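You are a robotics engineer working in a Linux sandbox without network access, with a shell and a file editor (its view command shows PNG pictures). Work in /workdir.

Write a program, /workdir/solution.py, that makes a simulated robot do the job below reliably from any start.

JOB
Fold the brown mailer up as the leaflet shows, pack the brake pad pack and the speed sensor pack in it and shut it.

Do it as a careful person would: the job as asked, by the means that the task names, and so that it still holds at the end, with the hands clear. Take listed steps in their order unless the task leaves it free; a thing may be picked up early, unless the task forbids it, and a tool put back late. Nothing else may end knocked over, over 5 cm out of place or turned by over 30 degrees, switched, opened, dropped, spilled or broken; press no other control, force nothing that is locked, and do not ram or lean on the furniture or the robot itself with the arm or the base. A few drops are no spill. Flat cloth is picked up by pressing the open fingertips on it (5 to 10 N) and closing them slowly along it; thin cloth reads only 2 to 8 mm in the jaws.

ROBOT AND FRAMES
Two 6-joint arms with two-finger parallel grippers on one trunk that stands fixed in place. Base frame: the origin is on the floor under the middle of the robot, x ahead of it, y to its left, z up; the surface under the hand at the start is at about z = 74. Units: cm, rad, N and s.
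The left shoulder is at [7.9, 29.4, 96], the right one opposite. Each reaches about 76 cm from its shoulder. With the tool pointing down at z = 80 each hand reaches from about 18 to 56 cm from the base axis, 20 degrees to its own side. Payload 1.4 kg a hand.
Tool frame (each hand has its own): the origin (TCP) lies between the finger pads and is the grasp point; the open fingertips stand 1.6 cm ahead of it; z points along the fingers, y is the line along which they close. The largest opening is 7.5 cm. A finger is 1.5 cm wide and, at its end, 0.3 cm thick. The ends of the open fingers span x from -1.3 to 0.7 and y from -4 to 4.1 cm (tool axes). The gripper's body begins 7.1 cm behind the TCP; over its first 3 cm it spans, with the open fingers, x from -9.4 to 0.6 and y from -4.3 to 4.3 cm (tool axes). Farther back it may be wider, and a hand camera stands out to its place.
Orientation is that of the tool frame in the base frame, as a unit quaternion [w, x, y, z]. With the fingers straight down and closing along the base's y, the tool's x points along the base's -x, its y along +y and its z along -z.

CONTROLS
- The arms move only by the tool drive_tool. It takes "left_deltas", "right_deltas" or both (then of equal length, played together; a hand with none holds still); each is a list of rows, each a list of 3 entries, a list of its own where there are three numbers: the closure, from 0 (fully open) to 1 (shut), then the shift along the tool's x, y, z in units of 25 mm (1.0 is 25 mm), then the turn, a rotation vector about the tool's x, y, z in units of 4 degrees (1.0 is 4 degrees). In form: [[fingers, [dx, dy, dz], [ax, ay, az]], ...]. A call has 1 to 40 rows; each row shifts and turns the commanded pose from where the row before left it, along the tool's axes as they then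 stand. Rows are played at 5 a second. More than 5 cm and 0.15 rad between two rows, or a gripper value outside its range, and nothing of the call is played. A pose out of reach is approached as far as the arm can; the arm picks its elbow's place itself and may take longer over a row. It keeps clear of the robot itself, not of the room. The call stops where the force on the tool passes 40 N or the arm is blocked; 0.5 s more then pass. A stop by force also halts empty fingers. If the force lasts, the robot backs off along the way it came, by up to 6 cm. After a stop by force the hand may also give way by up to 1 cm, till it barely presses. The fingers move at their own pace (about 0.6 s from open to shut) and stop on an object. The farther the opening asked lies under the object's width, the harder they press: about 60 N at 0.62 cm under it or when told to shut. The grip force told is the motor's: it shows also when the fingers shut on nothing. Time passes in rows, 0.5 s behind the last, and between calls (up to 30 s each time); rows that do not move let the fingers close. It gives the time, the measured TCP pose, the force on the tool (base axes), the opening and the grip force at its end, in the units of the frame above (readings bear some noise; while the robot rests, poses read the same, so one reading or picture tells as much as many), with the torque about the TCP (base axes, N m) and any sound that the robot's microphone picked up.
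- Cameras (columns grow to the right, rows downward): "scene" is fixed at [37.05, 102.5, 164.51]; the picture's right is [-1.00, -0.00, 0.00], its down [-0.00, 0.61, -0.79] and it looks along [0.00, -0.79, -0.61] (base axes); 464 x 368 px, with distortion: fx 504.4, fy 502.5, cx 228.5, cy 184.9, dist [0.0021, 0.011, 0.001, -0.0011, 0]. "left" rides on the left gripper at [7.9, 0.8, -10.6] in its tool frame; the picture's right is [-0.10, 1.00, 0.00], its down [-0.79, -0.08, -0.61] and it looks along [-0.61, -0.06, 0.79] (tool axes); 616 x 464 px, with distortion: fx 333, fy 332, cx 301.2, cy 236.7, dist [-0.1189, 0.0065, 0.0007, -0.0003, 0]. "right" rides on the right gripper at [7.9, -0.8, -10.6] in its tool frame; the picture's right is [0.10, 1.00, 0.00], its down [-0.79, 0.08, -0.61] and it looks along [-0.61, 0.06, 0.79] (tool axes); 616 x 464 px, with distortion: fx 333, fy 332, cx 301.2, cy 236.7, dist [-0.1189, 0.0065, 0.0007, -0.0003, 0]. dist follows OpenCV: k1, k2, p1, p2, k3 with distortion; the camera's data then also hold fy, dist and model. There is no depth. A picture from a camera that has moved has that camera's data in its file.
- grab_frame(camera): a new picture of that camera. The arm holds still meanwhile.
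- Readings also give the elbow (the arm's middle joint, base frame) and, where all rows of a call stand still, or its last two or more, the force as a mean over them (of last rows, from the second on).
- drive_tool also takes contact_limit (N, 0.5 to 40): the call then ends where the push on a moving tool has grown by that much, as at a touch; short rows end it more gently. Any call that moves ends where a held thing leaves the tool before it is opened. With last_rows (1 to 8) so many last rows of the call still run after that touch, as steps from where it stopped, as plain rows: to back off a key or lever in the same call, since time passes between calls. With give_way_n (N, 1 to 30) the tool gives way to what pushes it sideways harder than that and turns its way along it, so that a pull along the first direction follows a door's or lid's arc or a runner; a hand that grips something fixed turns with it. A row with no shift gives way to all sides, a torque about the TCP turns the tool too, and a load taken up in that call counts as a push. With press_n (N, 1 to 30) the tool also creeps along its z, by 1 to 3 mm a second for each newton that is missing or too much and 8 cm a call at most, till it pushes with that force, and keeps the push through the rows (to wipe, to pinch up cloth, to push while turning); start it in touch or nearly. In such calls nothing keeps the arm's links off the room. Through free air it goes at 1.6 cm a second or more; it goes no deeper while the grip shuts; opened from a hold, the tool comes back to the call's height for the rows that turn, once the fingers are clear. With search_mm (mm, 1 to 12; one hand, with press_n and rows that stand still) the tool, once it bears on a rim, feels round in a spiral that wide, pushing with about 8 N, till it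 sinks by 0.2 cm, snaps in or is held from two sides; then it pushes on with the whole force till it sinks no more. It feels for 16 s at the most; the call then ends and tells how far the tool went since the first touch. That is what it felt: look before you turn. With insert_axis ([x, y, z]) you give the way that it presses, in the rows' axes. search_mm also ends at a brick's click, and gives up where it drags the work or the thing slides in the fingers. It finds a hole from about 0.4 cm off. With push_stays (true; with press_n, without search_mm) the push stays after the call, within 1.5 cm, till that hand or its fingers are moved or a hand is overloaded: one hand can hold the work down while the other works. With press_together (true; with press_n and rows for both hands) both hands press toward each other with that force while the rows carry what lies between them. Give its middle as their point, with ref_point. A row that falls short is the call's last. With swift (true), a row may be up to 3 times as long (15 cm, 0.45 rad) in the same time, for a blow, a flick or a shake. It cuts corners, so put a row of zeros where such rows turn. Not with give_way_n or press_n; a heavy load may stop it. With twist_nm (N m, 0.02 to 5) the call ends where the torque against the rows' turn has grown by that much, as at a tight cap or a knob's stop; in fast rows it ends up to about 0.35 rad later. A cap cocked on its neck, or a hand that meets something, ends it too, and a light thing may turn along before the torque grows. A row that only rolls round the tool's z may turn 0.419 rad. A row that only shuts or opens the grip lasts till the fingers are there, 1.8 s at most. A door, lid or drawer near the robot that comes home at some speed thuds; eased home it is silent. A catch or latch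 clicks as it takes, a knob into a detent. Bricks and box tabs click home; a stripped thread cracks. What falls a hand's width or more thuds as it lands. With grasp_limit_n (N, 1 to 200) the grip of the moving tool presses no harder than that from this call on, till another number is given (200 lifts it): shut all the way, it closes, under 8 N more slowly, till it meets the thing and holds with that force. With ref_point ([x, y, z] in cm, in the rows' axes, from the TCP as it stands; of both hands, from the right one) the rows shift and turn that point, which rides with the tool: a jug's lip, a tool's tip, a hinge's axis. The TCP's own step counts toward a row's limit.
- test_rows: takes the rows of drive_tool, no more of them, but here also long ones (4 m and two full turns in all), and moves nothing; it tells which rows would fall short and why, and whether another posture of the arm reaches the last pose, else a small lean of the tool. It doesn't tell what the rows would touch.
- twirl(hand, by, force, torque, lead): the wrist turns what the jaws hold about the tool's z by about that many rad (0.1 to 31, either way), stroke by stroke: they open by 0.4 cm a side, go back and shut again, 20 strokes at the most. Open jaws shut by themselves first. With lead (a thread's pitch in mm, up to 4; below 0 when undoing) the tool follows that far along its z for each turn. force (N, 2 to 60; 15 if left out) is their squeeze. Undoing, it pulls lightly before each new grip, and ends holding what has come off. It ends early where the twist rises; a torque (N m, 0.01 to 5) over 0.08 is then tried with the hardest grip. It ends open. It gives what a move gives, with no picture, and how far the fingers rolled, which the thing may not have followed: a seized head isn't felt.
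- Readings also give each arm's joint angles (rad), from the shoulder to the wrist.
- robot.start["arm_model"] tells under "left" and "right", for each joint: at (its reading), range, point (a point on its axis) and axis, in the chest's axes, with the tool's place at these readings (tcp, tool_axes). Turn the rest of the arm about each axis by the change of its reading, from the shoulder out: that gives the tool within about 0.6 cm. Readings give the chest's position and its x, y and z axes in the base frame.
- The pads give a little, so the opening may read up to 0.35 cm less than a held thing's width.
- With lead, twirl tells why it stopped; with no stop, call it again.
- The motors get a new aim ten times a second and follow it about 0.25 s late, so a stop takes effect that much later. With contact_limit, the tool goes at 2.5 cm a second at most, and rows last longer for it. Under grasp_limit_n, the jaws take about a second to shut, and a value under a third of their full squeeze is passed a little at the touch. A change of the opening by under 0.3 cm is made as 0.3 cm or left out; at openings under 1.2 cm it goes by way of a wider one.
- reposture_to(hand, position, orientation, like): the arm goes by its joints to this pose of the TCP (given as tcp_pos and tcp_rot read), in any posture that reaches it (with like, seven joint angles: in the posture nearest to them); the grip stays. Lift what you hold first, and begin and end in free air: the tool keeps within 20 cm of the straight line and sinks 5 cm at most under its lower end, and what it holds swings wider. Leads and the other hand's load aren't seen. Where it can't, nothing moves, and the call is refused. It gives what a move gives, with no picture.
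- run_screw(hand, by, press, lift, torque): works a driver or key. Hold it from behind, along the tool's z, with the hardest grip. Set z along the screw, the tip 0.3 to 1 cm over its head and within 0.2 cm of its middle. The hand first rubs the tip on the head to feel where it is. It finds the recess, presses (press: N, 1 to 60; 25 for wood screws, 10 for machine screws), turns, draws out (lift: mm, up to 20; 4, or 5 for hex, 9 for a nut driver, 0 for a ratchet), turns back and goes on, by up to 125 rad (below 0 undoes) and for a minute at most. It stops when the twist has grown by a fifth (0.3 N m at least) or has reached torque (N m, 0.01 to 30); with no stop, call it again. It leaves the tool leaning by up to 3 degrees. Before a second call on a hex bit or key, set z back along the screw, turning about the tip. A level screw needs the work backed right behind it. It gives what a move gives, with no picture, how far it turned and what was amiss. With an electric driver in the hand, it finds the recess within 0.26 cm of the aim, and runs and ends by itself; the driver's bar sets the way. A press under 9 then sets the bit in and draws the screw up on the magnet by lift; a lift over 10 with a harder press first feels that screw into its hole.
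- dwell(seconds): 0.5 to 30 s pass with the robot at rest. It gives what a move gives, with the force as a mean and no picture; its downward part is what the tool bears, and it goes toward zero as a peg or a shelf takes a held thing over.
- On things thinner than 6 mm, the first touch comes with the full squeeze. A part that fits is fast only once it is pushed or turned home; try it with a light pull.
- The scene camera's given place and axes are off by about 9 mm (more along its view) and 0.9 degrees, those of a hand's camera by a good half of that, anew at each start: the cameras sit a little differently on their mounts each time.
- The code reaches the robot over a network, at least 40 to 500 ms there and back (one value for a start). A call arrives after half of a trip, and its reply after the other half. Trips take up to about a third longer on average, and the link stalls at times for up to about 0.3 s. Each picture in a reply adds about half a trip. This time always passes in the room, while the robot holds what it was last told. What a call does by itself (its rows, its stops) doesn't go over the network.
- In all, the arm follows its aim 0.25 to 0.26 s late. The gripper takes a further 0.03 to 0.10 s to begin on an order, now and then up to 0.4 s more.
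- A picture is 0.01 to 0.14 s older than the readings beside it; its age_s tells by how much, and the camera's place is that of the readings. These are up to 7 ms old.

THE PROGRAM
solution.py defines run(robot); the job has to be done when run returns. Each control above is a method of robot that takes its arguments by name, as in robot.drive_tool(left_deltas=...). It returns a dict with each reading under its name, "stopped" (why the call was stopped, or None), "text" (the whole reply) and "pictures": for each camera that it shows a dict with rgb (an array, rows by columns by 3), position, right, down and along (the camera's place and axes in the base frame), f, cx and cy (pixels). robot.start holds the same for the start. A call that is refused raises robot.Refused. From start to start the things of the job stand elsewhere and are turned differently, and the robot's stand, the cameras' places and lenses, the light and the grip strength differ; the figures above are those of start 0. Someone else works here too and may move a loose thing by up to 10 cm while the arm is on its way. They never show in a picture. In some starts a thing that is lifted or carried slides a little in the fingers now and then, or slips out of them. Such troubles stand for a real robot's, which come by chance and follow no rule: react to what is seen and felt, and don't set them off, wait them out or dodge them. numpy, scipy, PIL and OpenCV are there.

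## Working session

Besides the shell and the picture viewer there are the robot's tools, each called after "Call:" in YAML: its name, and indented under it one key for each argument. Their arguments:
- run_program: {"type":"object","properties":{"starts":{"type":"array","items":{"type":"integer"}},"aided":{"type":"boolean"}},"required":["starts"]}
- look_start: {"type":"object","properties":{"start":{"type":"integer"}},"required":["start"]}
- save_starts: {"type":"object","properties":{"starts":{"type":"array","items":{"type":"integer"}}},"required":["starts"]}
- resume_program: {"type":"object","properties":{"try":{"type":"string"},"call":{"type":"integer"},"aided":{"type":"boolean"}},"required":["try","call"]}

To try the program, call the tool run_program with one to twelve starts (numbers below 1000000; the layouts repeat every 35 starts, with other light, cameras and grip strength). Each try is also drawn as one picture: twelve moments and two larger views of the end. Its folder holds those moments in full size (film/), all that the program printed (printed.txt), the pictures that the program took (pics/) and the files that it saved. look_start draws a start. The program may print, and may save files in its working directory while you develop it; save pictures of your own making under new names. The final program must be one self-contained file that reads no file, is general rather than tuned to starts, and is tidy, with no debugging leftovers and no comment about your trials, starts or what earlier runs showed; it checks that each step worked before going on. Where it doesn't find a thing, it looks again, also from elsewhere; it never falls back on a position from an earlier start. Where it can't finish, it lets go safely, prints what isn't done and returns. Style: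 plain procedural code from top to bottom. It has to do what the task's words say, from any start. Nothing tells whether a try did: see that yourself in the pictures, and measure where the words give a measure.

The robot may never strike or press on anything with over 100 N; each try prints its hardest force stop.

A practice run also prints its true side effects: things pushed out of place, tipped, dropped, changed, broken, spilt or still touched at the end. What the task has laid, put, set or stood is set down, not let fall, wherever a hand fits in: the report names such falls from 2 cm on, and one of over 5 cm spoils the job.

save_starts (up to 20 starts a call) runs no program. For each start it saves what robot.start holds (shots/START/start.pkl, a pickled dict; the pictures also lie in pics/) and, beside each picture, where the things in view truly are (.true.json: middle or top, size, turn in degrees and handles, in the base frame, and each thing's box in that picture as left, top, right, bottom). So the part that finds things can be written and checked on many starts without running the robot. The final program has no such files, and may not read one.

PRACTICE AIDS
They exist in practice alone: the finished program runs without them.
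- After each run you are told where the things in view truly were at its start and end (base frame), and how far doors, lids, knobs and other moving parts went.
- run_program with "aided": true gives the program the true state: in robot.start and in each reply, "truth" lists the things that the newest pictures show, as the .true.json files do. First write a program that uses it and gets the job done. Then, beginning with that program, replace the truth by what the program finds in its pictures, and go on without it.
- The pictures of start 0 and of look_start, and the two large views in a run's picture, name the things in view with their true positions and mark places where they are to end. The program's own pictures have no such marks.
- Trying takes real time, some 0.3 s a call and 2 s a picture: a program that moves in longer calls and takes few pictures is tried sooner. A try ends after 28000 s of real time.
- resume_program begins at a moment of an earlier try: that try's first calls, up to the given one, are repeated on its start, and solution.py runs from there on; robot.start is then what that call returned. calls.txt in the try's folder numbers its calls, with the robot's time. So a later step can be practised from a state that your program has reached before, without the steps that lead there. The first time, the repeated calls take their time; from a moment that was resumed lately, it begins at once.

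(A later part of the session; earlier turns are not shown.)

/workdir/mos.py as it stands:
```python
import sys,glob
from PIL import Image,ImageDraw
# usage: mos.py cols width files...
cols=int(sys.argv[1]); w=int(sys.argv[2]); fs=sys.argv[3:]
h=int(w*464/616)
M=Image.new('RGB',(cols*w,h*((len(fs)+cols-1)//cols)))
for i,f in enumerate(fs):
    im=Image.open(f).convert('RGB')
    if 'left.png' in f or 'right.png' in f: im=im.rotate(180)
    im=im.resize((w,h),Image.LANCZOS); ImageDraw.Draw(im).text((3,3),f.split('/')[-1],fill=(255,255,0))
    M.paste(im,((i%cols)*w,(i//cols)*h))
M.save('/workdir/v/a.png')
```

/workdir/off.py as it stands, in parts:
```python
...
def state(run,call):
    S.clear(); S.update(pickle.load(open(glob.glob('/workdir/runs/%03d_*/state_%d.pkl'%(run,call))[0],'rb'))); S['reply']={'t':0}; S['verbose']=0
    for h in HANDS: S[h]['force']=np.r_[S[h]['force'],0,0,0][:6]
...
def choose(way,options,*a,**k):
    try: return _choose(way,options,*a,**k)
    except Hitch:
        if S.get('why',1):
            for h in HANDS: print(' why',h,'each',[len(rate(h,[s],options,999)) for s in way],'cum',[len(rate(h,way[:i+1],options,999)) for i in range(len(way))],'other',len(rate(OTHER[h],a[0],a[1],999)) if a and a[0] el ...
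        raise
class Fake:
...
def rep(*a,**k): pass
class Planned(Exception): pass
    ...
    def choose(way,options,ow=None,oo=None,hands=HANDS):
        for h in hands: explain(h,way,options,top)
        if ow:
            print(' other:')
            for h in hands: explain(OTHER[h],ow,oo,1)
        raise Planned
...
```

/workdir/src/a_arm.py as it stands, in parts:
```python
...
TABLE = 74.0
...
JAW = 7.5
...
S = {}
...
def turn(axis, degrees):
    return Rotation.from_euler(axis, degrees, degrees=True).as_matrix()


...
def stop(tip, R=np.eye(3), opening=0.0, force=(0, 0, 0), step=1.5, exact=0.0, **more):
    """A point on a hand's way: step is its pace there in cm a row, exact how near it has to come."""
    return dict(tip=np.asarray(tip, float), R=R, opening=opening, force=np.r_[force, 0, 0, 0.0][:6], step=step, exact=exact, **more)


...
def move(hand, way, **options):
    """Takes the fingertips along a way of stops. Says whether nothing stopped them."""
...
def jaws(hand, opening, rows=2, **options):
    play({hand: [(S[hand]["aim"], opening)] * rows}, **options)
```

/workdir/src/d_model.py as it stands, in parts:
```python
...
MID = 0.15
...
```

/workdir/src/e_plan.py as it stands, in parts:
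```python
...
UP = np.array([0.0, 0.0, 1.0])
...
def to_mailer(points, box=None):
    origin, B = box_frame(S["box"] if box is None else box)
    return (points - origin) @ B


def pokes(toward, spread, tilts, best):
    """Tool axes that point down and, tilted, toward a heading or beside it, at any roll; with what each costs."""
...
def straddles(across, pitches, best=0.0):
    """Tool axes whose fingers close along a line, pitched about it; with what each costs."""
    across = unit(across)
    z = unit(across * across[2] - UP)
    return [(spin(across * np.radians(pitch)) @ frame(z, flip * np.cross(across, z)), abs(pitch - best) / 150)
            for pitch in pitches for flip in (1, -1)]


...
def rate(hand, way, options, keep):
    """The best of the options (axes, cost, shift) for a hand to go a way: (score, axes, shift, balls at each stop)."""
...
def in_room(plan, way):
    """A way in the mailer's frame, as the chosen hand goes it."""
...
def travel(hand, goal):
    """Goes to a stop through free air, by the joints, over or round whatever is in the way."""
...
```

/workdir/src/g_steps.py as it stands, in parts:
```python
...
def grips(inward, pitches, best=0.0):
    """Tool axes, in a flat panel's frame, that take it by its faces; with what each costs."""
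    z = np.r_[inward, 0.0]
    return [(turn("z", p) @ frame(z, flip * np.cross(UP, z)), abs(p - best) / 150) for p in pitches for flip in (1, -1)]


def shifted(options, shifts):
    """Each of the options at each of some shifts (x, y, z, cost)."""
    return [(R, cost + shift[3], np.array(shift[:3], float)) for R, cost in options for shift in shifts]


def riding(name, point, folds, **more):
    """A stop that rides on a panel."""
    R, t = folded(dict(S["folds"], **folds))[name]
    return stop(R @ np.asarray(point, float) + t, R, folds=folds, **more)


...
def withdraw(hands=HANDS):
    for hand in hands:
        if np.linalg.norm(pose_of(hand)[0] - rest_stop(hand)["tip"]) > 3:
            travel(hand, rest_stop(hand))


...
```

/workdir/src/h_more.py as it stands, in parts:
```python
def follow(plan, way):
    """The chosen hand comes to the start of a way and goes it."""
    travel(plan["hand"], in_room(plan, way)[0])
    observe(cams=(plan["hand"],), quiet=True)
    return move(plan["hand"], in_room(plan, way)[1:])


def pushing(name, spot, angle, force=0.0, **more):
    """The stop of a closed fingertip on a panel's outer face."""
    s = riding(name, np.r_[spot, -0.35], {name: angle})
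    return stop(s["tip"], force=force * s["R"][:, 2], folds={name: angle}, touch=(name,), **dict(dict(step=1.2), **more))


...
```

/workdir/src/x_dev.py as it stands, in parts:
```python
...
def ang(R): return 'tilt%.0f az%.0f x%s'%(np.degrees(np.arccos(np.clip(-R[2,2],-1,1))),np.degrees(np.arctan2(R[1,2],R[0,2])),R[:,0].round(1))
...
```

```bash
cd /workdir; cat src/h_more.py src/i_lid.py src/x_dev.py off.py exp.py
```

```text
def follow(plan, way):
    """The chosen hand comes to the start of a way and goes it."""
    travel(plan["hand"], in_room(plan, way)[0])
    observe(cams=(plan["hand"],), quiet=True)
    return move(plan["hand"], in_room(plan, way)[1:])


def pushing(name, spot, angle, force=0.0, **more):
    """The stop of a closed fingertip on a panel's outer face."""
    s = riding(name, np.r_[spot, -0.35], {name: angle})
    return stop(s["tip"], force=force * s["R"][:, 2], folds={name: angle}, touch=(name,), **dict(dict(step=1.2), **more))


def overbend(name, side):
    """A fingertip presses the front or the back wall far over, so that it springs back upright."""
    end, now = (1 if name == "back" else -1), S["folds"][name]
    spot = [5.0 * side, 10.5 * end + 0.3]
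    first, out = pushing(name, spot, now)["tip"], np.array([0, end, 0.0])
    lead = {name: max(now, 70)}
    way = [stop(first + 12 * out + 6 * UP, folds=lead), stop(first + 5 * out + UP, folds=lead), stop(first + 1.2 * out, folds=lead, touch=(name,))]
    way += [pushing(name, spot, a, f, step=0.8) for a, f in ((78, 3), (95, 5), (110, 6), (125, 6), (138, 7))]
    way.append(pushing(name, spot, 150, 13, pause=12))
    way += [pushing(name, spot, a) for a in (135, 115, 98, 84)]
    way.append(stop(way[-1]["tip"] + 5 * out + 2 * UP, folds={name: 85}))
    spots = [(side * x, -end * y, 0, abs(x - 12) / 30) for x in (8, 12, 14, 17) for y in (0, 3.5)]
    under = [dict(s, under=["base"] + [panel + mark for panel in ("outer", "top", "inner") for mark in "+-"]) for s in way]
    way = [dict(s, sway=0.0) for s in way]
    plan = choose(way, pokes(-out, range(-60, 61, 20), (25, 35, 45, 55), 40), holding_way(under), holds(spots))
    press(plan["other"], 22)
    follow(plan, way)
    S["folds"][name] = 87
    let_go(plan["other"]["hand"])
    withdraw()


def over_front(front, height, **more):
    return riding("front", [0, FRONT_GRIP[1] - height, MID], {"front": front}, grip=("front",), **more)


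def carry_way(goal):
    front, start = S["folds"]["front"], S["box"]
    way = [over_front(front, 6, opening=4), over_front(front, 0, opening=4, exact=0.15), over_front(front, 0, rows=4, pause=0.2)]
    way += [over_front(front, 0.3, box=start + (goal - start) * t) for t in np.linspace(0, 1, 7)]
    return way + [over_front(front, 0, box=goal, exact=0.15), over_front(front, 0, box=goal, opening=4, pause=0.2),
                  over_front(front, 6, box=goal, opening=4)]


def carry_box(goal):
    """Takes the front wall and slides the mailer to another place and heading, in as many grips as it needs."""
    options = shifted(grips([0, 1], range(-40, 41, 10)), [(x, 0, 0, abs(x) / 30) for x in (-4, 0, 4)])
    for _ in range(6):
        change = np.r_[goal[:2] - S["box"][:2], wrap(goal[2] - S["box"][2])]
        if np.linalg.norm(change * [1, 1, 0.2]) < 1.5:
            return withdraw()
        for share in (1, 0.7, 0.5, 0.3):
            way = carry_way(S["box"] + share * change)
            if any(option["score"] > 0.3 for hand in HANDS for option in rate(hand, way, options, 1)):
                break
        plan = choose(way, options)
        withdraw([OTHER[plan["hand"]]])
        follow(plan, way)
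        S["box"] = way[-1]["box"]
        observe()


UPRIGHT = 88.0


def hold_stop(front=UPRIGHT, down=12.0, **more):
    return over_front(front, 0, force=-down * UP, **more)


def release():
    """The hand that holds the front wall lets it spring back gently and goes away."""
    hold = S.pop("hold", None)
    if hold:
        rest = hold["rest"]
        move(hold["hand"], in_room(hold, [hold_stop(rest + 2, 0), over_front(rest + 2, 0, opening=4, pause=0.2), over_front(rest, 6, opening=4)]))
        S["folds"]["front"] = rest
    withdraw()


def while_held(way, options, side):
    """Plans a way for one hand while the other holds the front wall upright, and has it take that hold."""
    hold = S.get("hold")
    holding = [dict(hold_stop(), folds=s.get("folds", {})) for s in way]
    if hold:
        try:
            return choose(way, options, holding, [(hold["axes"], 0, hold["shift"])], hands=[OTHER[hold["hand"]]])
        except Hitch:
            release()
    rest = S["folds"]["front"]
    reach = [over_front(rest, 6, opening=4), over_front(rest, 0, opening=4, exact=0.15), over_front(rest, 0, rows=4, pause=0.2)]
    choices = shifted(grips([0, 1], range(-40, 41, 10), -25 * side), [(-side * x, 0, 0, (6 - x) / 20) for x in (6, 3)])
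    plan = choose(way, options, holding + reach, choices)
    S["hold"] = dict(plan["other"], rest=rest)
    follow(plan["other"], reach + [hold_stop(rest), hold_stop()])
    S["folds"]["front"] = UPRIGHT
    return plan


def fold_ear(name):
    """A fingertip pushes an ear round into the box, so far that it springs back square."""
    side, end = (1 if "+" in name else -1), (1 if "back" in name else -1)
    now = S["folds"][name]

    def at(angle, force=0.0, **more):
        s = pushing(name, [12.4 * side, (7.8 if end > 0 else 8.6) * end], angle, force * (0.3 + angle / 230))
        return dict(s, R=turn("z", -side * end * 0.3 * (angle - 90)), **more)

    behind, away = at(now - 34, folds={}, touch=()), np.array([side, 0.4 * end, 0.7])
    way = [dict(behind, tip=behind["tip"] + d * away) for d in (6, 3, 0)] + [at(a, 2.2 + 0.4 * end) for a in np.linspace(now + 10, 160 + 4 * end, 7)]
    way[3]["grip"] = way[4]["grip"] = (name,)
    way[-1]["pause"] = 3.0
    way += [at(125), at(100), at(78, folds={name: 90})]
    way.append(dict(way[-1], tip=way[-1]["tip"] + [5 * side, 0, 4]))
    follow(while_held(way, pokes([-side, 0], range(-60, 61, 20), (15, 25, 35, 45, 55), 40), side), way)
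    S["folds"][name] = 90


def flap_stop(side, x, z, tilt, opening, angles, push=(0, 0), **more):
    """A stop, by its outer fingertip, of a hand that leans out over a side flap and closes across it."""
    mark = "+" if side > 0 else "-"
    R, names = turn("y", tilt * side), [name + mark for name in ("outer", "top", "inner")]
    folds = dict(zip(names, angles))
    for ear in ("front ear" + mark, "back ear" + mark):
        folds[ear] = max(S["folds"][ear], angles[0])
        names += [ear] * (angles[0] > 80)
    return stop([x * side, 0, z] - R[:, 0] * side * opening / 2, R, opening, [push[0] * side, 0, push[1]], folds=folds, grip=names, **more)


def on_arc(angle, radius, below):
    """The place beside a straight side flap, at a distance from its crease."""
    a = np.radians(angle)
    return 9.32 + radius * np.cos(a) + below * np.sin(a), MID + radius * np.sin(a) - below * np.cos(a)


def on_ear(side, back, out=0.0, down=0.0, **more):
    name = "back ear" + ("+" if side > 0 else "-")
    return riding(name, [side * (11.3 + out), 8.7 + out, MID], {"back": back}, force=[0, 0, -down, 0, -0.035 * side * down, 0], grip=(name,), sway=0.03, **more)


def on_wall(side, out=0.0, down=0.0, **more):
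    names = [name + ("+" if side > 0 else "-") for name in ("outer", "top", "inner", "front ear", "back ear")]
    return stop([8.98 * side, -0.5 * out, 3 + out], force=[0, 0, -down, 0, -0.02 * side * down, 0], grip=names, sway=0.03, **more)


def raise_side(side):
    """The box is lifted for a finger to get under a side flap, which it then swings up."""
    def wedge(x, z, angle, force=0.0, **more):
        a = np.radians(angle)
        return flap_stop(side, x, z, 52, 0, (angle, 0, 0), push=(-force * np.sin(a), force * np.cos(a)), **more)

    under = [wedge(26, 4, 0), wedge(23, 1.2, 0), wedge(18.8, 1.2, 0, exact=0.3)]
    swing = [wedge(*at, step=1) for at in ((17, 3.2, 35, 2), (14.5, 4, 52, 3), (12, 4.4, 66, 4))]
    swing += [wedge(10.2, 4.6, 83, 5, step=1, pause=2), wedge(12, 4.4, 66), wedge(15, 4, 52), wedge(23, 5, 50)]
    plan = while_held(under + swing, straddles([1, 0, 0], range(-40, 41, 10)), side)
    hold = S["hold"]
    follow(plan, under[:2])
    move(hold["hand"], in_room(hold, [hold_stop(down=0), hold_stop(down=0, box=np.r_[S["box"], 4.5])]))
    move(plan["hand"], in_room(plan, under[2:]))
    move(hold["hand"], in_room(hold, [hold_stop(down=0, exact=0.15), hold_stop()]))
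    S['box']=peek('down')[0]
    move(plan["hand"], in_room(plan, swing))


def roll_side(side):
    """One finger pushes the outer wall upright while the other takes the inner wall over its top and down."""
    rest = S["folds"]["outer" + ("+" if side > 0 else "-")]
    lead = [flap_stop(side, x, z, 58, w, angles, push=(-f, 0), step=1) for x, z, w, angles, f in (
        (23, 5, 0, (rest, 0, 0), 0), (16, 3.5, 0, (max(rest, 48), 0, 0), 0), (13, 3.5, 0, (55, 0, 0), 0.5), (13, 3.5, 7.2, (82, 10, 5), 1))]
    roll = [flap_stop(side, x, z, tilt, w, angles, push=(-f, -d), step=0.8, exact=0.3, mend=2.0) for x, z, tilt, w, angles, f, d in (
        (11.3, 3.3, 58, 7, (90, 20, 12), 1, 0), (9.7, 3.0, 57, 6.5, (90, 35, 20), 1.5, 0.5), (9.6, 3.0, 45, 5.8, (90, 60, 20), 2, 1),
        (9.6, 3.0, 32, 5.1, (90, 85, 20), 2.5, 1), (9.55, 2.8, 16, 4.3, (90, 95, 35), 2.5, 1), (9.5, 2.3, 2, 3.3, (90, 95, 55), 2.5, 1))]
    pinch, seat = [[flap_stop(side, 9.5, z, 0, w, (90, 90, 90), push=(-2, -down), step=0.3, pause=0.4) for z, w, down in part] for part in (
        ((2.4, 2.5, 0), (2.7, 1.9, -2), (3.0, 1.4, -3), (3.0, 1.05, -1)), ((2.4, 1.05, 4), (2.0, 0.9, 8), (1.8, 0.9, 12)))]
    release()
    back = S["folds"]["back"]
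    way = [dict(s, folds=dict(s["folds"], back=max(back, 86)), sway=0.02) for s in lead + roll + seat]
    options = straddles([1, 0, 0], range(-40, 41, 10))
    first = S["folds"]["inner" + ("-" if side > 0 else "+")] < 60
    if first:
        reach = [on_ear(-side, back, 5, opening=3.5), on_ear(-side, back, opening=3.5, exact=0.15), on_ear(-side, back, rows=4, pause=0.2)]
        plan = choose(way, options, [on_ear(-side, 88, down=14)] * len(way) + reach,
                      shifted(grips([0, -1], [side * p for p in range(25, 61, 5)], side * 45), [(0, 0, 0, 0)]))
        follow(plan["other"], reach + [on_ear(-side, back, down=6), on_ear(-side, 76, down=14)])
    else:
        reach = [on_wall(-side, 6, opening=4), on_wall(-side, opening=4, exact=0.15), on_wall(-side, rows=4, pause=0.2)]
        plan = choose(way, options, [on_wall(-side, down=14)] * len(way) + reach, options)
        follow(plan["other"], reach + [on_wall(-side, down=14)])
    hand, holder = plan["hand"], plan["other"]["hand"]
    follow(plan, lead)
    observe('lead')
    if first:
        move(holder, in_room(plan["other"], [on_ear(-side, 87, down=14)]))
    for s in in_room(plan, roll + pinch):
        move(hand, [s]); peek(cams=(hand,))
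    S["clicks"] = 0
    for s in in_room(plan, seat):
        if not S["clicks"]:
            move(hand, [s]); peek(cams=(hand,))
    let_go(hand, 7, opening=3.5)
    let_go(holder, 7, opening=3.5)
    withdraw()


def on_lid(out=0.0, down=0.0, **more):
    return riding("lid", [0, 20.8 + out, MID], {}, force=-down * UP, grip=("lid", "tuck"), sway=0.03, **more)


def fold_wing(side):
    name = "wing" + ("+" if side > 0 else "-")
    now = S["folds"][name]

    def at(angle, force=0.0, **more):
        s = pushing(name, [11.4 * side, 17.6], angle, force * (0.3 + angle / 230))
        return dict(s, R=turn("z", -side * 0.3 * (angle - 90)), sway=0.03, **more)

    behind, away = at(now - 34, folds={}, touch=()), np.array([side, 0.3, 0.3])
    way = [dict(behind, tip=behind["tip"] + d * away) for d in (6, 3, 0)] + [at(a, 4.0) for a in np.linspace(now + 10, 158, 7)]
    way[3]["grip"] = way[4]["grip"] = (name,)
    way[-1]["pause"] = 2.0
    way += [at(125), at(100), at(76, folds={name: 90})]
    way.append(dict(way[-1], tip=way[-1]["tip"] + [5 * side, 0, 1]))
    reach = [on_lid(8, opening=5), on_lid(opening=5, exact=0.2), on_lid(rows=4, pause=0.2), on_lid(down=8)]
    plan = choose(way, pokes([-side, 0], range(-60, 61, 20), (35, 50, 65, 80), 55), [dict(reach[-1], folds=s.get("folds", {})) for s in way] + reach,
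                  shifted(grips([0, -1], range(-50, 51, 10)), [(-side * x, 0, 0, abs(x - 3) / 20) for x in (1, 3, 5)]))
    follow(plan["other"], reach)
    follow(plan, way)
    S["folds"][name] = 90
    let_go(plan["other"]["hand"], 8, opening=5)
    withdraw()


def on_tuck(lid, tuck, out=0.0, down=0.0, **more):
    return riding("tuck", [0, 24.0 + out, MID], {"lid": lid, "tuck": tuck}, force=-down * UP, grip=("tuck", "lid"), sway=0.03, **more)


def crease_tuck():
    lid, tuck = S["folds"]["lid"], S["folds"]["tuck"]
    way = [on_tuck(lid, tuck, 6, opening=5), on_tuck(lid, tuck, opening=5, exact=0.2), on_tuck(lid, tuck, rows=4, pause=0.2)]
    way += [on_tuck(a, b, down=6) for a, b in ((0, 10), (-2, 35), (-4, 60), (-6, 85), (-8, 108))]
    way[-1]["pause"] = 1.0
    way += [on_tuck(-4, 85, down=4), on_tuck(0, 58), on_tuck(0, 58, opening=4, pause=0.2), on_tuck(0, 58, 6, opening=4)]
    plan = choose(way, shifted(grips([0, -1], range(-50, 51, 10)), [(x, 0, 0, abs(x) / 20) for x in (-4, -2, 0, 2, 4)]))
    follow(plan, way)
    S["folds"]["tuck"] = 58


import pickle, time
np.set_printoptions(precision=2, suppress=True, linewidth=200)
NAMES={'front wall':'front','back wall':'back','lid':'lid','tuck flap':'tuck'}
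for w,m in (('right','+'),('left','-')):
    NAMES.update({w+' front ear':'front ear'+m,w+' back ear':'back ear'+m,w+' lid wing':'wing'+m,w+' outer wall':'outer'+m,w+' wall top':'top'+m,w+' inner wall':'inner'+m})
def say(*a): print('t%.0f'%S['reply']['t'],*a)
def dev_reply(reply):
    if reply['stopped'] or 'out of reach' in reply['text']:
        say('STOP',(reply['stopped'] or '')[:75],[l[-110:] for l in reply['text'].split('\n') if 'reach' in l])
    if reply.get('heard'): say('HEARD',reply['heard'])
def ang(R): return 'tilt%.0f az%.0f x%s'%(np.degrees(np.arccos(np.clip(-R[2,2],-1,1))),np.degrees(np.arctan2(R[1,2],R[0,2])),R[:,0].round(1))
def dev_plan(p):
    o=p.get('other')
    if 'reply' in S: say('plan',p['hand'],'%.2f'%p['score'],ang(p['axes']),'| other %s %s'%(o['shift'],ang(o['axes'])) if o else '')
def dev_travel(hand,n,m):
    if m<0: say('travel',hand,n,'%.2f'%m)
def read_truth(r):
    return {t['name'].replace('brown mailer ','').replace('brown mailer','base'):t for t in r.get('truth',[])}
def truth(tag='', cam='scene', adopt=False):
    T=read_truth(S['robot'].grab_frame(camera=cam))
    f={NAMES[n]:t['now'] for n,t in T.items() if n in NAMES}
    b=T.get('base')
    say('  TRUTH',tag,(b['centre'],b['yaw'],b['tilt']) if b else None,' '.join('%s=%.1f'%(n,a) for n,a in sorted(f.items()) if abs(a)>.6))
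    if adopt:
        S['folds'].update(f)
        if b: S['box']=np.r_[b['centre'][:2],b['yaw']]
        for n,t in T.items():
            if n.endswith('pack'): S['packs'][n]=dict(x=t['centre'][0],y=t['centre'][1],yaw=t['yaw'],size=t['size'])
    return T
def rep(h,tag=''):
    o,B=box_frame(S['box']); a=S[h]
    say(tag,h[0],'tip',to_mailer(pose_of(h)[0]),'pull',((a['aim']-a['q'])*1e3).round().astype(int),'F',B.T@S['reply'][h+'_wrist_force'],'op',a['opening'])
def load(n):
    S['box'],e=pickle.load(open('/workdir/cal%d.pkl'%n,'rb'))
    for h in HANDS: S[h]['errors']=e[h]
def dev_stop(h,goal):
    if S.get('verbose') and S.get('only',h)==h:
        rep(h,'%s'%to_mailer(goal['tip']))
        if S['verbose']>2 and (goal.get('touch') or goal.get('grip')): peek(cams=(S.get('cam',h),))
class Counted:
    def __init__(s,robot,n=0): s.r=robot; s.n=n; s.start=robot.start; s.Refused=robot.Refused
    def __getattr__(s,name):
        def call(**k):
            s.n+=1
            return getattr(s.r,name)(**k)
        return call
def mark(tag):
    say('MARK',tag,'call',S['robot'].n)
    pickle.dump({k:v for k,v in S.items() if k not in('robot','reply','fit')},open('state_%d.pkl'%S['robot'].n,'wb'))
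def resume(robot,run,call):
    import glob
    S.clear(); S.update(pickle.load(open(glob.glob('/workdir/runs/%03d_*/state_%d.pkl'%(run,call))[0],'rb')))
    S['robot']=Counted(robot,call); S['reply']=dict(robot.start); S['verbose']=0
    for h in HANDS: S[h]['force']=np.r_[S[h]['force'],0,0,0][:6]
def begin(robot):
    n=0 if read_truth(robot.start)['base']['centre'][0]>40 else 10
    set_up(Counted(robot)); load(n); b=S['box']; truth(adopt=True); S['box']=b
CENTRES={'base':(0,0),'lid':(0,16.94),'tuck':(0,24.97),'back':(0,8.55),'front':(0,-8.5)}
for s_,m in ((1,'+'),(-1,'-')): CENTRES.update({n+m:(s_*x,y) for n,(x,y) in {'wing':(10.31,17.04),'front ear':(11.47,-8.42),'back ear':(11.47,8.45),'outer':(12.22,0),'top':(15.46,0),'inner':(18.57,0)}.items()})
def true_state(T,folds,box):
    folds=dict(folds); known={NAMES[n]:t['now'] for n,t in T.items() if n in NAMES}; folds.update(known)
    pts={NAMES.get(n,n):np.array(t['centre']) for n,t in T.items() if n in NAMES or n=='base'}
    free=[n for n in folds if n not in known]; x0=np.array([folds[n] for n in free])
    def res(x):
        o,B=box_frame(x[:3]); pl=folded(dict(folds,**dict(zip(free,x[3:]))))
        return np.concatenate([o+B@(pl[n][0]@np.r_[CENTRES[n],MID]+pl[n][1])-p for n,p in pts.items()]+[(x[3:]-x0)*.002])
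    r=least_squares(res,np.r_[box,x0]); folds.update(zip(free,r.x[3:]))
    if abs(folds['base'])<.8: folds['base']=0.
    return r.x[:3],folds,np.abs(r.fun).max()
def show(folds): return ' '.join('%s=%.0f'%(n.replace('front ear','fe').replace('back ear','be'),a) for n,a in folds.items() if abs(a)>1.5)
def peek(tag='',cams=('scene',),quiet=False):
    T={}
    for c in cams: T.update(read_truth(S['robot'].grab_frame(camera=c)))
    box,folds,e=true_state(T,S['folds'],S['box'])
    if not quiet: say('  TRUE',tag,box,'e%.2f'%e,show({n+'?'*(n!='base' and n not in [NAMES.get(k) for k in T]):a for n,a in folds.items() if tag or abs(a-S.get('shown',FLAT)[n])>1.5}))
    if not quiet: S['shown']={n:a if tag or abs(a-S.get('shown',FLAT)[n])>1.5 else S.get('shown',FLAT)[n] for n,a in folds.items()}
    return box,folds
def observe(tag='',cams=('scene','left','right'),quiet=False):
    S['box'],S['folds']=peek(tag,cams,quiet)
import glob
exec(compile(''.join(open(f).read() for f in sorted(glob.glob('/workdir/src/[a-w]_*.py'))+['/workdir/src/x_dev.py']),'all','exec'))
def play(aims,**o):
    for h,s in aims.items():
        a=S[h]; a['aim'],a['asked']=s[-1]; a['opening']=a['asked']; a['q']=S[h].get('last',a['aim']); a['lag']=np.zeros(6)
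    S['reply']['t']+=.2*max(len(s) for s in aims.values())+.7
    return True
_af=against_friction
def against_friction(hand,route):
    S[hand]['last']=route[-1][0]; return _af(hand,route)
def settle(*a,**k): pass
def wait(s): pass
def peek(*a,**k): pass
def observe(*a,**k): pass
def mark(*a): pass
def state(run,call):
    S.clear(); S.update(pickle.load(open(glob.glob('/workdir/runs/%03d_*/state_%d.pkl'%(run,call))[0],'rb'))); S['reply']={'t':0}; S['verbose']=0
    for h in HANDS: S[h]['force']=np.r_[S[h]['force'],0,0,0][:6]
_choose=choose
def choose(way,options,*a,**k):
    try: return _choose(way,options,*a,**k)
    except Hitch:
        if S.get('why',1):
            for h in HANDS: print(' why',h,'each',[len(rate(h,[s],options,999)) for s in way],'cum',[len(rate(h,way[:i+1],options,999)) for i in range(len(way))],'other',len(rate(OTHER[h],a[0],a[1],999)) if a and a[0] else '')
        raise
class Fake:
    n=0; start={'t':0}
    def grab_frame(s,**k): return {}
def resume(robot,run,call): state(run,call); S['robot']=Fake()
def peek(*a,**k): return S['box'],S['folds']
def rep(*a,**k): pass
class Planned(Exception): pass
def score_of(f,n=1):
    """scores of the first n plans that f makes"""
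    global dev_plan
    import copy
    got=[]; old=dev_plan; keep=copy.deepcopy({k:v for k,v in S.items() if k!='robot'}); S['why']=0
    def dev_plan(p):
        got.append(p)
        if len(got)>=n: raise Planned
    try: f()
    except (Planned,Hitch): pass
    dev_plan=old; S.pop('hold',None); S.update(keep)
    return got
def explain(hand,way,options,top=2):
    """per stop: joint room, body gap, card clearance (and which) for the best options"""
    res=[]
    for o in options:
        row=[]
        for s in in_room(dict(axes=o[0],shift=o[2] if len(o)>2 else np.zeros(3)),way):
            q,room=inverse(hand,s['tip']-TIP*s['R'][:,2],s['R'])
            row.append((q,(room-.03)/.15,(gap_to_body(hand,q)-.8-np.linalg.norm(s['force'])/8)/2.5,s))
        if min(min(r[1],r[2]) for r in row)<-1.5: continue
        cl=[clearance(*arm_balls(hand,r[0],r[3]['opening']),r[3]) for r in row]
        res.append((min(min(r[1],r[2],c) for r,c in zip(row,cl)),o,row,cl))
    for sc,o,row,cl in sorted(res,key=lambda r:-r[0])[:top]:
        out=[]
        for k,(r,c) in enumerate(zip(row,cl)):
            if min(r[1],r[2],c)<max(sc+.3,.5):
                if c<min(r[1],r[2]):
                    C,rad=arm_balls(hand,r[0],r[3]['opening']); at=r[3]; worst=(9,)
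                    for n in list(PANELS):
                        if n in at.get('grip',()) or n in at.get('touch',()): continue
                        g=dict(gaps_to_card(to_mailer(C,at.get('box')),dict(S['folds'],**at.get('folds',{}))))[n]-rad
                        if n in SWAYING: g=g-at.get('sway',.1)*np.maximum(C[:,2]-77,0)
                        g=g/np.where(np.arange(len(rad))<FINGERS,.5,1.3); i=g.argmin()
                        worst=min(worst,(g[i],n,'fing' if i<FINGERS else 'body' if i<FINGERS+14 else 'cam' if i<FINGERS+17 else 'arm'))
                    out.append('%d:%.1f %s'%(k,c,'/'.join(worst[1:]) if worst[0]<c+.05 else 'touched/table'))
                else: out.append('%d:%s%.1f'%(k,'joint' if r[1]<r[2] else 'chest',min(r[1],r[2]))+(' q%s'%r[0][3:].round(1) if r[1]<r[2] else ''))
        print(' %s %.2f %s |'%(hand,sc,ang(o[0])),'; '.join(out))
def why(f,top=2):
    global choose
    old=choose
    def choose(way,options,ow=None,oo=None,hands=HANDS):
        for h in hands: explain(h,way,options,top)
        if ow:
            print(' other:')
            for h in hands: explain(OTHER[h],ow,oo,1)
        raise Planned
    try: f()
    except Planned: pass
    choose=old
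if __name__=='__main__':
    exec(open('exp.py').read()); t0=time.time(); run(Fake()); print('dry ok %.1fs cpu'%(time.time()-t0))
def run(robot):
    resume(robot,55,399)
    for h in HANDS: travel(h,rest_stop(h)); rep(h)
    carry_box(np.array([41,0,-90.])); observe('carried'); mark('carried')
    roll_side(-1); observe('free'); mark('free')
```

```bash
cd /workdir; ls runs | tail -15; ls runs/058_start0 runs/058_start0/film runs/058_start0/pics | head -120; tail -20 runs/058_start0/printed.txt; cat shots/0/pics/000_scene.true.json | head -c 5000
```

```text
044_start0
045_start0
046_start0
047_start0
048_start0
049_start0
050_start0
051_start0
052_start0
053_start0
054_start0
055_start0
056_start0
057_start0
058_start0
runs/058_start0:
calls.txt
film
film.png
pics
printed.txt
solution.py
state_415.pkl
state_495.pkl

runs/058_start0/film:
00_604s.png
01_621s.png
02_621s.png
03_625s.png
04_625s.png
05_646s.png
06_646s.png
07_681s.png
08_681s.png
09_712s.png
10_712s.png
11_713s.png

runs/058_start0/pics:
457_right.json
457_right.png
461_left.json
461_left.png
467_scene.json
467_scene.png
468_left.json
468_left.png
469_right.json
469_right.png
471_scene.json
471_scene.png
472_left.json
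472_left.png
473_right.json
473_right.png
475_right.json
475_right.png
484_left.json
484_left.png
486_scene.json
486_scene.png
487_left.json
487_left.png
488_right.json
488_right.png
494_left.json
494_left.png
500_left.json
500_left.png
506_left.json
506_left.png
512_left.json
512_left.png
518_left.json
518_left.png
526_left.json
526_left.png
529_left.json
529_left.png
531_left.json
531_left.png
535_left.json
535_left.png
537_left.json
537_left.png
539_left.json
539_left.png
541_left.json
541_left.png
543_left.json
543_left.png
552_scene.json
552_scene.png
553_left.json
553_left.png
554_right.json
554_right.png
t625 plan left 0.68 tilt30 az90 x[ 0.  -0.9 -0.5] | other [0. 0. 0.] tilt40 az90 x[ 0.  -0.8 -0.6]
t646   TRUE lead [ 40.8   -0.7  268.03] e0.27 front=88 back?=88 lid?=2 fe+=90 be+=90 outer+=90 top+=82 inner+=98 fe-=98 be-=90 outer-=90 top-=9 inner-=8
t652   TRUE  [ 40.86  -0.65 267.92] e0.10 top-=28 inner-=11
t656   TRUE  [ 41.14  -1.02 266.62] e0.09 be-=97 top-=43
t662   TRUE  [ 41.13  -1.25 266.61] e0.10 back?=89 top-=57 inner-=9
t667   TRUE  [ 41.11  -1.32 266.51] e0.11 top-=75 inner-=7
t672   TRUE  [ 41.13  -1.38 266.57] e0.08 fe-=96 be-=94 top-=96 inner-=16
t674 STOP stopped in row 4 (left hand): the held thing left the tool; the commanded p []
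t680   TRUE  [ 41.13  -1.41 266.56] e0.07 fe-=93 top-=99 inner-=50
t681   TRUE  [ 41.07  -1.45 266.48] e0.17 be-=92 inner-=59
t683   TRUE  [ 41.03  -1.49 266.39] e0.37 fe-=90 be-=90 top-=88 inner-=76
t686 STOP stopped in row 5 (left hand): the held thing left the tool; the commanded p []
t686 HEARD click, click
t688   TRUE  [ 40.96  -1.4  266.78] e0.18 top-=80 inner-=99
t690   TRUE  [ 40.97  -1.4  266.82] e0.16 
t692   TRUE  [ 41.    -1.36 266.82] e0.09 
t694   TRUE  [ 41.    -1.38 266.85] e0.08 
t696   TRUE  [ 41.    -1.38 266.85] e0.08 
t712   TRUE free [ 40.91  -1.41 267.44] e0.07 front=89 back=89 fe+=90 be+?=90 outer+=90 top+=83 inner+=97 fe-=90 be-=90 outer-=90 top-=82 inner-=97
t712 MARK free call 495
{"time_s": 0.0, "things": [{"name": "brown mailer", "centre": [40.3, 8.5, 74.1], "size": [18.6, 11.3, 0.3], "yaw": 168.0, "tilt": 0, "foot_top_z": [74.0, 74.3], "box": [178, 217, 260, 258]}, {"name": "brake pad pack", "centre": [36.1, 30.3, 74.8], "size": [7.5, 4.8, 1.7], "yaw": 172.0, "tilt": 0, "foot_top_z": [74.0, 75.7], "box": [219, 291, 256, 316]}, {"name": "brown mailer inside", "top": [40.3, 8.1, 74.3], "size": [14.2, 8.6], "yaw": 168.0}, {"name": "speed sensor pack", "centre": [41.0, -34.0, 74.8], "size": [8.5, 4.5, 1.7], "yaw": -33.0, "tilt": 0, "foot_top_z": [74.0, 75.7], "box": [205, 133, 212, 146]}, {"name": "brown mailer lid", "centre": [36.9, -8.1, 74.1], "moves": "turns", "axis": [-0.98, 0.2, 0.0], "pivot": [38.0, -2.7, 74.1], "now": -0.0, "shut_open": [90.0, 0.0], "box": [200, 179, 266, 211]}, {"name": "brown mailer right lid wing", "centre": [26.8, -6.1, 74.1], "handles": [[24.6, -6.9, 74.1]], "moves": "turns", "axis": [0.2, 0.98, 0.0], "pivot": [28.9, -6.3, 74.1], "now": 0.0, "shut_open": [90.0, 0.0], "box": [259, 187, 281, 211]}, {"name": "brown mailer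 tuck flap", "centre": [35.3, -16.0, 74.1], "handles": [[35.0, -17.7, 74.1]], "moves": "turns", "axis": [-0.98, 0.2, 0.0], "pivot": [35.8, -13.5, 74.1], "now": -0.0, "shut_open": [90.0, 0.0], "box": [210, 173, 265, 186]}, {"name": "brown mailer back wall", "centre": [38.6, 0.1, 74.1], "moves": "turns", "axis": [-0.98, 0.2, 0.0], "pivot": [39.2, 2.9, 74.1], "now": -0.0, "shut_open": [90.0, 0.0], "box": [191, 203, 262, 226]}, {"name": "brown mailer right front ear", "centre": [30.8, 19.0, 74.1], "handles": [[28.8, 19.0, 74.1]], "moves": "turns", "axis": [0.2, 0.98, 0.0], "pivot": [33.3, 18.7, 74.1], "now": -0.0, "shut_open": [90.0, 0.0], "box": [247, 258, 272, 276]}, {"name": "brown mailer right back ear", "centre": [27.4, 2.5, 74.1], "handles": [[25.6, 3.3, 74.1]], "moves": "turns", "axis": [0.2, 0.98, 0.0], "pivot": [29.8, 1.8, 74.1], "now": 0.0, "shut_open": [90.0, 0.0], "box": [259, 212, 280, 228]}, {"name": "brown mailer front wall", "centre": [42.1, 16.8, 74.1], "moves": "turns", "axis": [0.98, -0.2, 0.0], "pivot": [41.5, 14.0, 74.1], "now": 0.0, "shut_open": [90.0, 0.0], "box": [173, 247, 252, 275]}, {"name": "brown mailer left lid wing", "centre": [47.0, -10.3, 74.1], "handles": [[48.7, -11.8, 74.1]], "moves": "turns", "axis": [-0.2, -0.98, 0.0], "pivot": [45.0, -9.6, 74.1], "now": 0.0, "shut_open": [90.0, 0.0], "box": [187, 181, 208, 203]}, {"name": "brown mailer right outer wall", "centre": [28.3, 10.9, 74.1], "moves": "turns", "axis": [0.2, 0.98, 0.0], "pivot": [31.2, 10.4, 74.1], "now": -0.0, "shut_open": [90.0, 0.0], "box": [252, 226, 283, 261]}, {"name": "brown mailer right wall top", "centre": [25.2, 11.6, 74.1], "moves": "turns", "axis": [0.2, 0.98, 0.0], "pivot": [25.5, 11.5, 74.1], "now": -0.0, "shut_open": [90.0, 0.0], "box": [277, 229, 284, 260]}, {"name":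 "brown mailer right inner wall", "centre": [22.1, 12.2, 74.1], "handles": [[20.0, 12.7, 74.1]], "moves": "turns", "axis": [0.2, 0.98, 0.0], "pivot": [24.9, 11.7, 74.1], "now": 0.0, "shut_open": [90.0, 0.0], "box": [280, 230, 307, 263]}, {"name": "brown mailer left back ear", "centre": [49.9, -2.1, 74.1], "handles": [[51.9, -2.1, 74.1]], "moves": "turns", "axis": [-0.2, -0.98, 0.0], "pivot": [47.4, -1.8, 74.1], "now": 0.0, "shut_open": [90.0, 0.0], "box": [173, 203, 196, 217]}]}
```

View /workdir/start0/pics/000_scene.png

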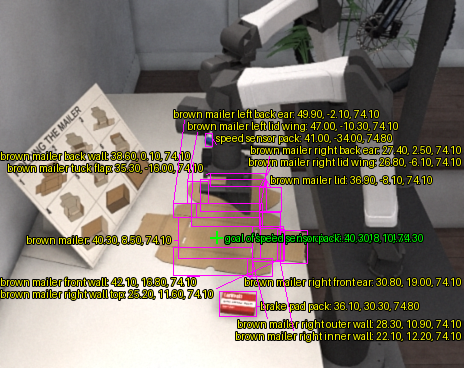

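```bash
cd /workdir; python3 mos.py 3 520 runs/058_start0/pics/552_scene.png runs/058_start0/pics/553_left.png runs/058_start0/pics/554_right.png
```

```text
(no output)
```

View /workdir/v/a.png

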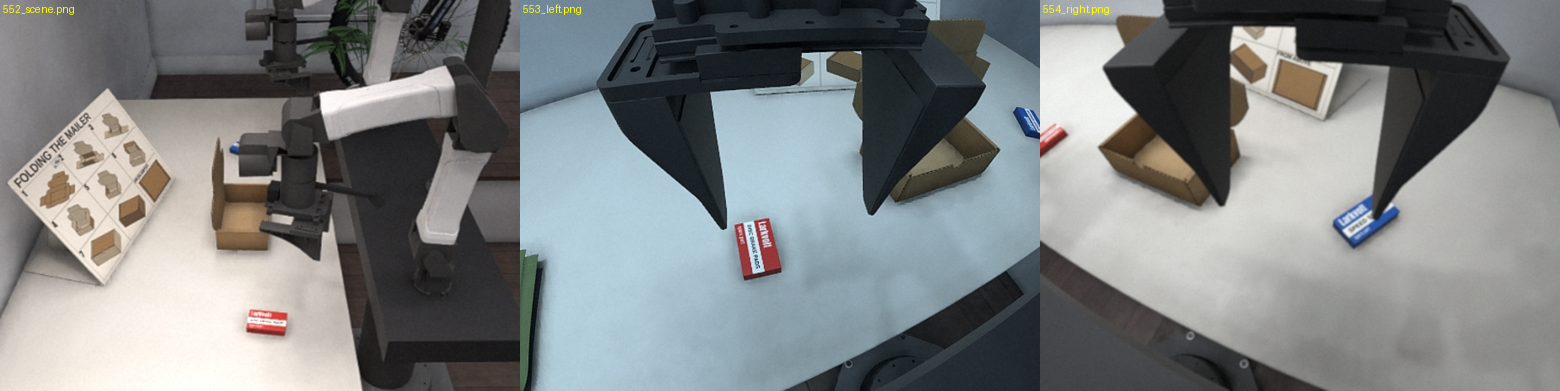

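```bash
cd /workdir; cat > src/i_lid.py <<'EOF'


def at_pack(x, y, yaw, height, **more):
    """The stop of a hand over a pack that lies, in the mailer's frame, with its length along a heading."""
    return stop([x, y, 0.45 + height], turn("z", yaw - 90), **more)


def put_pack(name, place):
    pack = S["packs"][name]
    x, y, _ = to_mailer(np.array([pack["x"], pack["y"], TABLE]))
    width, plans = pack["size"][1], []
    for yaw in pack["yaw"] - S["box"][2] + np.array([0, 180]):
        take = [at_pack(x, y, yaw, 7, opening=JAW), at_pack(x, y, yaw, 0, opening=JAW, exact=0.2, grip=("pack",))]
        lift = [at_pack(x, y, yaw, 11, opening=width, grip=("pack",))]
        put = [at_pack(*place, 90, z, opening=width, grip=("pack",), touch=("base",), sway=0.03, exact=0.25) for z in (9, 1.3, 0.3)]
        leave = [dict(s, opening=width + 0.9) for s in put[::-1]]
        try:
            plans.append((choose(take + lift + put + leave, straddles([1, 0, 0], range(-40, 41, 5))), take, lift, put, leave))
        except Hitch:
            pass
    plan, take, lift, put, leave = max(plans, key=lambda p: p[0]["score"] - p[0]["cost"])
    hand = plan["hand"]
    follow(plan, take)
    jaws(hand, width - 0.5, 4)
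    rep(hand, 'gripped')
    del S["packs"][name]
    move(hand, [dict(s, opening=width - 0.5) for s in in_room(plan, lift)])
    rep(hand, 'lifted')
    S[hand]["load"] = 3.0
    put = [dict(s, opening=width - 0.5) for s in in_room(plan, put)]
    travel(hand, put[0])
    move(hand, put[1:])
    S[hand]["load"] = 0.0
    jaws(hand, width + 0.9, 3)
    move(hand, [dict(s, exact=0) for s in in_room(plan, leave[1:])])
    withdraw()


def on_tuck(lid, tuck, out=0.0, down=0.0, **more):
    return riding("tuck", [0, 24.6 + out, MID], {"lid": lid, "tuck": tuck}, force=-down * UP, grip=("tuck",), **dict(dict(sway=0.03), **more))


def wing_way(side):
    name = "wing" + ("+" if side > 0 else "-")
    now = S["folds"][name]

    def at(angle, force=0.0, **more):
        s = pushing(name, [11.4 * side, 17.6], angle, force * (0.3 + angle / 230))
        return dict(s, R=turn("z", -side * 0.3 * (angle - 90)), sway=0.03, **more)

    behind, away = at(now - 34, folds={}, touch=()), np.array([side, 0.3, 0.3])
    way = [dict(behind, tip=behind["tip"] + d * away) for d in (6, 3, 0)] + [at(a, 4.0) for a in np.linspace(now + 10, 155, 7)]
    way[3]["grip"] = way[4]["grip"] = (name,)
    way[-1]["pause"] = 2.0
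    way += [at(125), at(100), at(76, folds={name: 90})]
    way.append(dict(way[-1], tip=way[-1]["tip"] + [5 * side, 0, 1]))
    return way, pokes([-side, 0], range(-60, 61, 20), (35, 50, 65, 80), 55)


def tuck_grips(side):
    return shifted(grips([0, -1], [side * p for p in range(0, 91, 10)], 45 * side), [(-side * x, y, 0, abs(x - 4) / 20) for x in (2, 4, 6) for y in (0, 1)])


def crease_way(lid, most, back):
    way = [on_tuck(lid + (back - lid) * t, most * t, down=6) for t in (0.25, 0.5, 0.75, 1)]
    return way + [on_tuck(back, 90, down=4), on_tuck(back, 62)]
EOF
cat > t.py <<'EOF'
exec(open('off.py').read().split("if __name__")[0])
state(58,495); S['robot']=Fake()
print(S['packs'], S['box'])
for n,p in (('brake pad pack',(-3,0.4)),('speed sensor pack',(3,0.4))):
    put_pack(n,p)
S['why']=0
for bx in (38,41,44):
  for by in (0,-6,-12):
    for yaw in (-90,-110,-70):
      S['box']=np.array([bx,by,yaw]); out=[]
      for back in (-15,0,15):
        way=[on_tuck(0,0,opening=4)]+crease_way(0,118,back)
        r=rate('left',way,tuck_grips(1),1)
        out.append('%5.2f %s'%(r[0]['score'],ang(turn('x',90)@r[0]['axes'])[:12]) if r else '   -- ')
      print(bx,by,yaw,out)
EOF
python3 t.py
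```

```text
{'brake pad pack': {'x': 36.1, 'y': 30.3, 'yaw': 172.0, 'size': [7.5, 4.8, 1.7]}, 'speed sensor pack': {'x': 41.0, 'y': -34.0, 'yaw': -33.0, 'size': [8.5, 4.5, 1.7]}} [ 40.91  -1.41 267.44]
 why left each [15, 16, 14, 3, 3, 3, 2, 3, 3] cum [15, 15, 14, 0, 0, 0, 0, 0, 0] other 
 why right each [0, 0, 0, 3, 3, 3, 2, 3, 3] cum [0, 0, 0, 0, 0, 0, 0, 0, 0] other 
t0 plan left 0.29 tilt35 az90 x[ 0.  -0.8 -0.6] 
t28 plan right 0.54 tilt35 az90 x[ 0.  -0.8 -0.6] 
 why left each [0, 0, 0, 3, 3, 3, 3, 3, 3] cum [0, 0, 0, 0, 0, 0, 0, 0, 0] other 
 why right each [14, 15, 13, 3, 3, 3, 3, 3, 3] cum [14, 14, 13, 0, 0, 0, 0, 0, 0] other 
38 0 -90 ['   -- ', '   -- ', '   -- ']
38 0 -110 ['   -- ', '   -- ', '   -- ']
38 0 -70 ['   -- ', '   -- ', '   -- ']
38 -6 -90 ['   -- ', '   -- ', '   -- ']
38 -6 -110 ['   -- ', '   -- ', '   -- ']
38 -6 -70 ['   -- ', '   -- ', '   -- ']
38 -12 -90 [' 0.12 tilt90 az-0 ', '   -- ', '   -- ']
38 -12 -110 [' 0.58 tilt80 az-0 ', '   -- ', '   -- ']
38 -12 -70 ['   -- ', '   -- ', '   -- ']
41 0 -90 ['   -- ', '   -- ', '   -- ']
41 0 -110 ['   -- ', '   -- ', '   -- ']
41 0 -70 ['   -- ', '   -- ', '   -- ']
41 -6 -90 [' 0.22 tilt90 az-0 ', '   -- ', '   -- ']
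41 -6 -110 [' 0.34 tilt80 az-0 ', '   -- ', '   -- ']
41 -6 -70 ['   -- ', '   -- ', '   -- ']
41 -12 -90 [' 0.70 tilt90 az-0 ', '   -- ', '   -- ']
41 -12 -110 [' 0.92 tilt80 az-0 ', '   -- ', '   -- ']
41 -12 -70 ['   -- ', '   -- ', '   -- ']
44 0 -90 [' 0.44 tilt90 az-0 ', '   -- ', '   -- ']
44 0 -110 ['   -- ', '   -- ', '   -- ']
44 0 -70 ['   -- ', '   -- ', '   -- ']
44 -6 -90 [' 0.84 tilt90 az-0 ', '   -- ', '   -- ']
44 -6 -110 ['   -- ', '   -- ', '   -- ']
44 -6 -70 ['   -- ', '   -- ', '   -- ']
44 -12 -90 [' 0.92 tilt90 az-0 ', '   -- ', '   -- ']
44 -12 -110 ['   -- ', '   -- ', '   -- ']
44 -12 -70 [' 0.04 tilt80 az-0 ', '   -- ', '   -- ']
```

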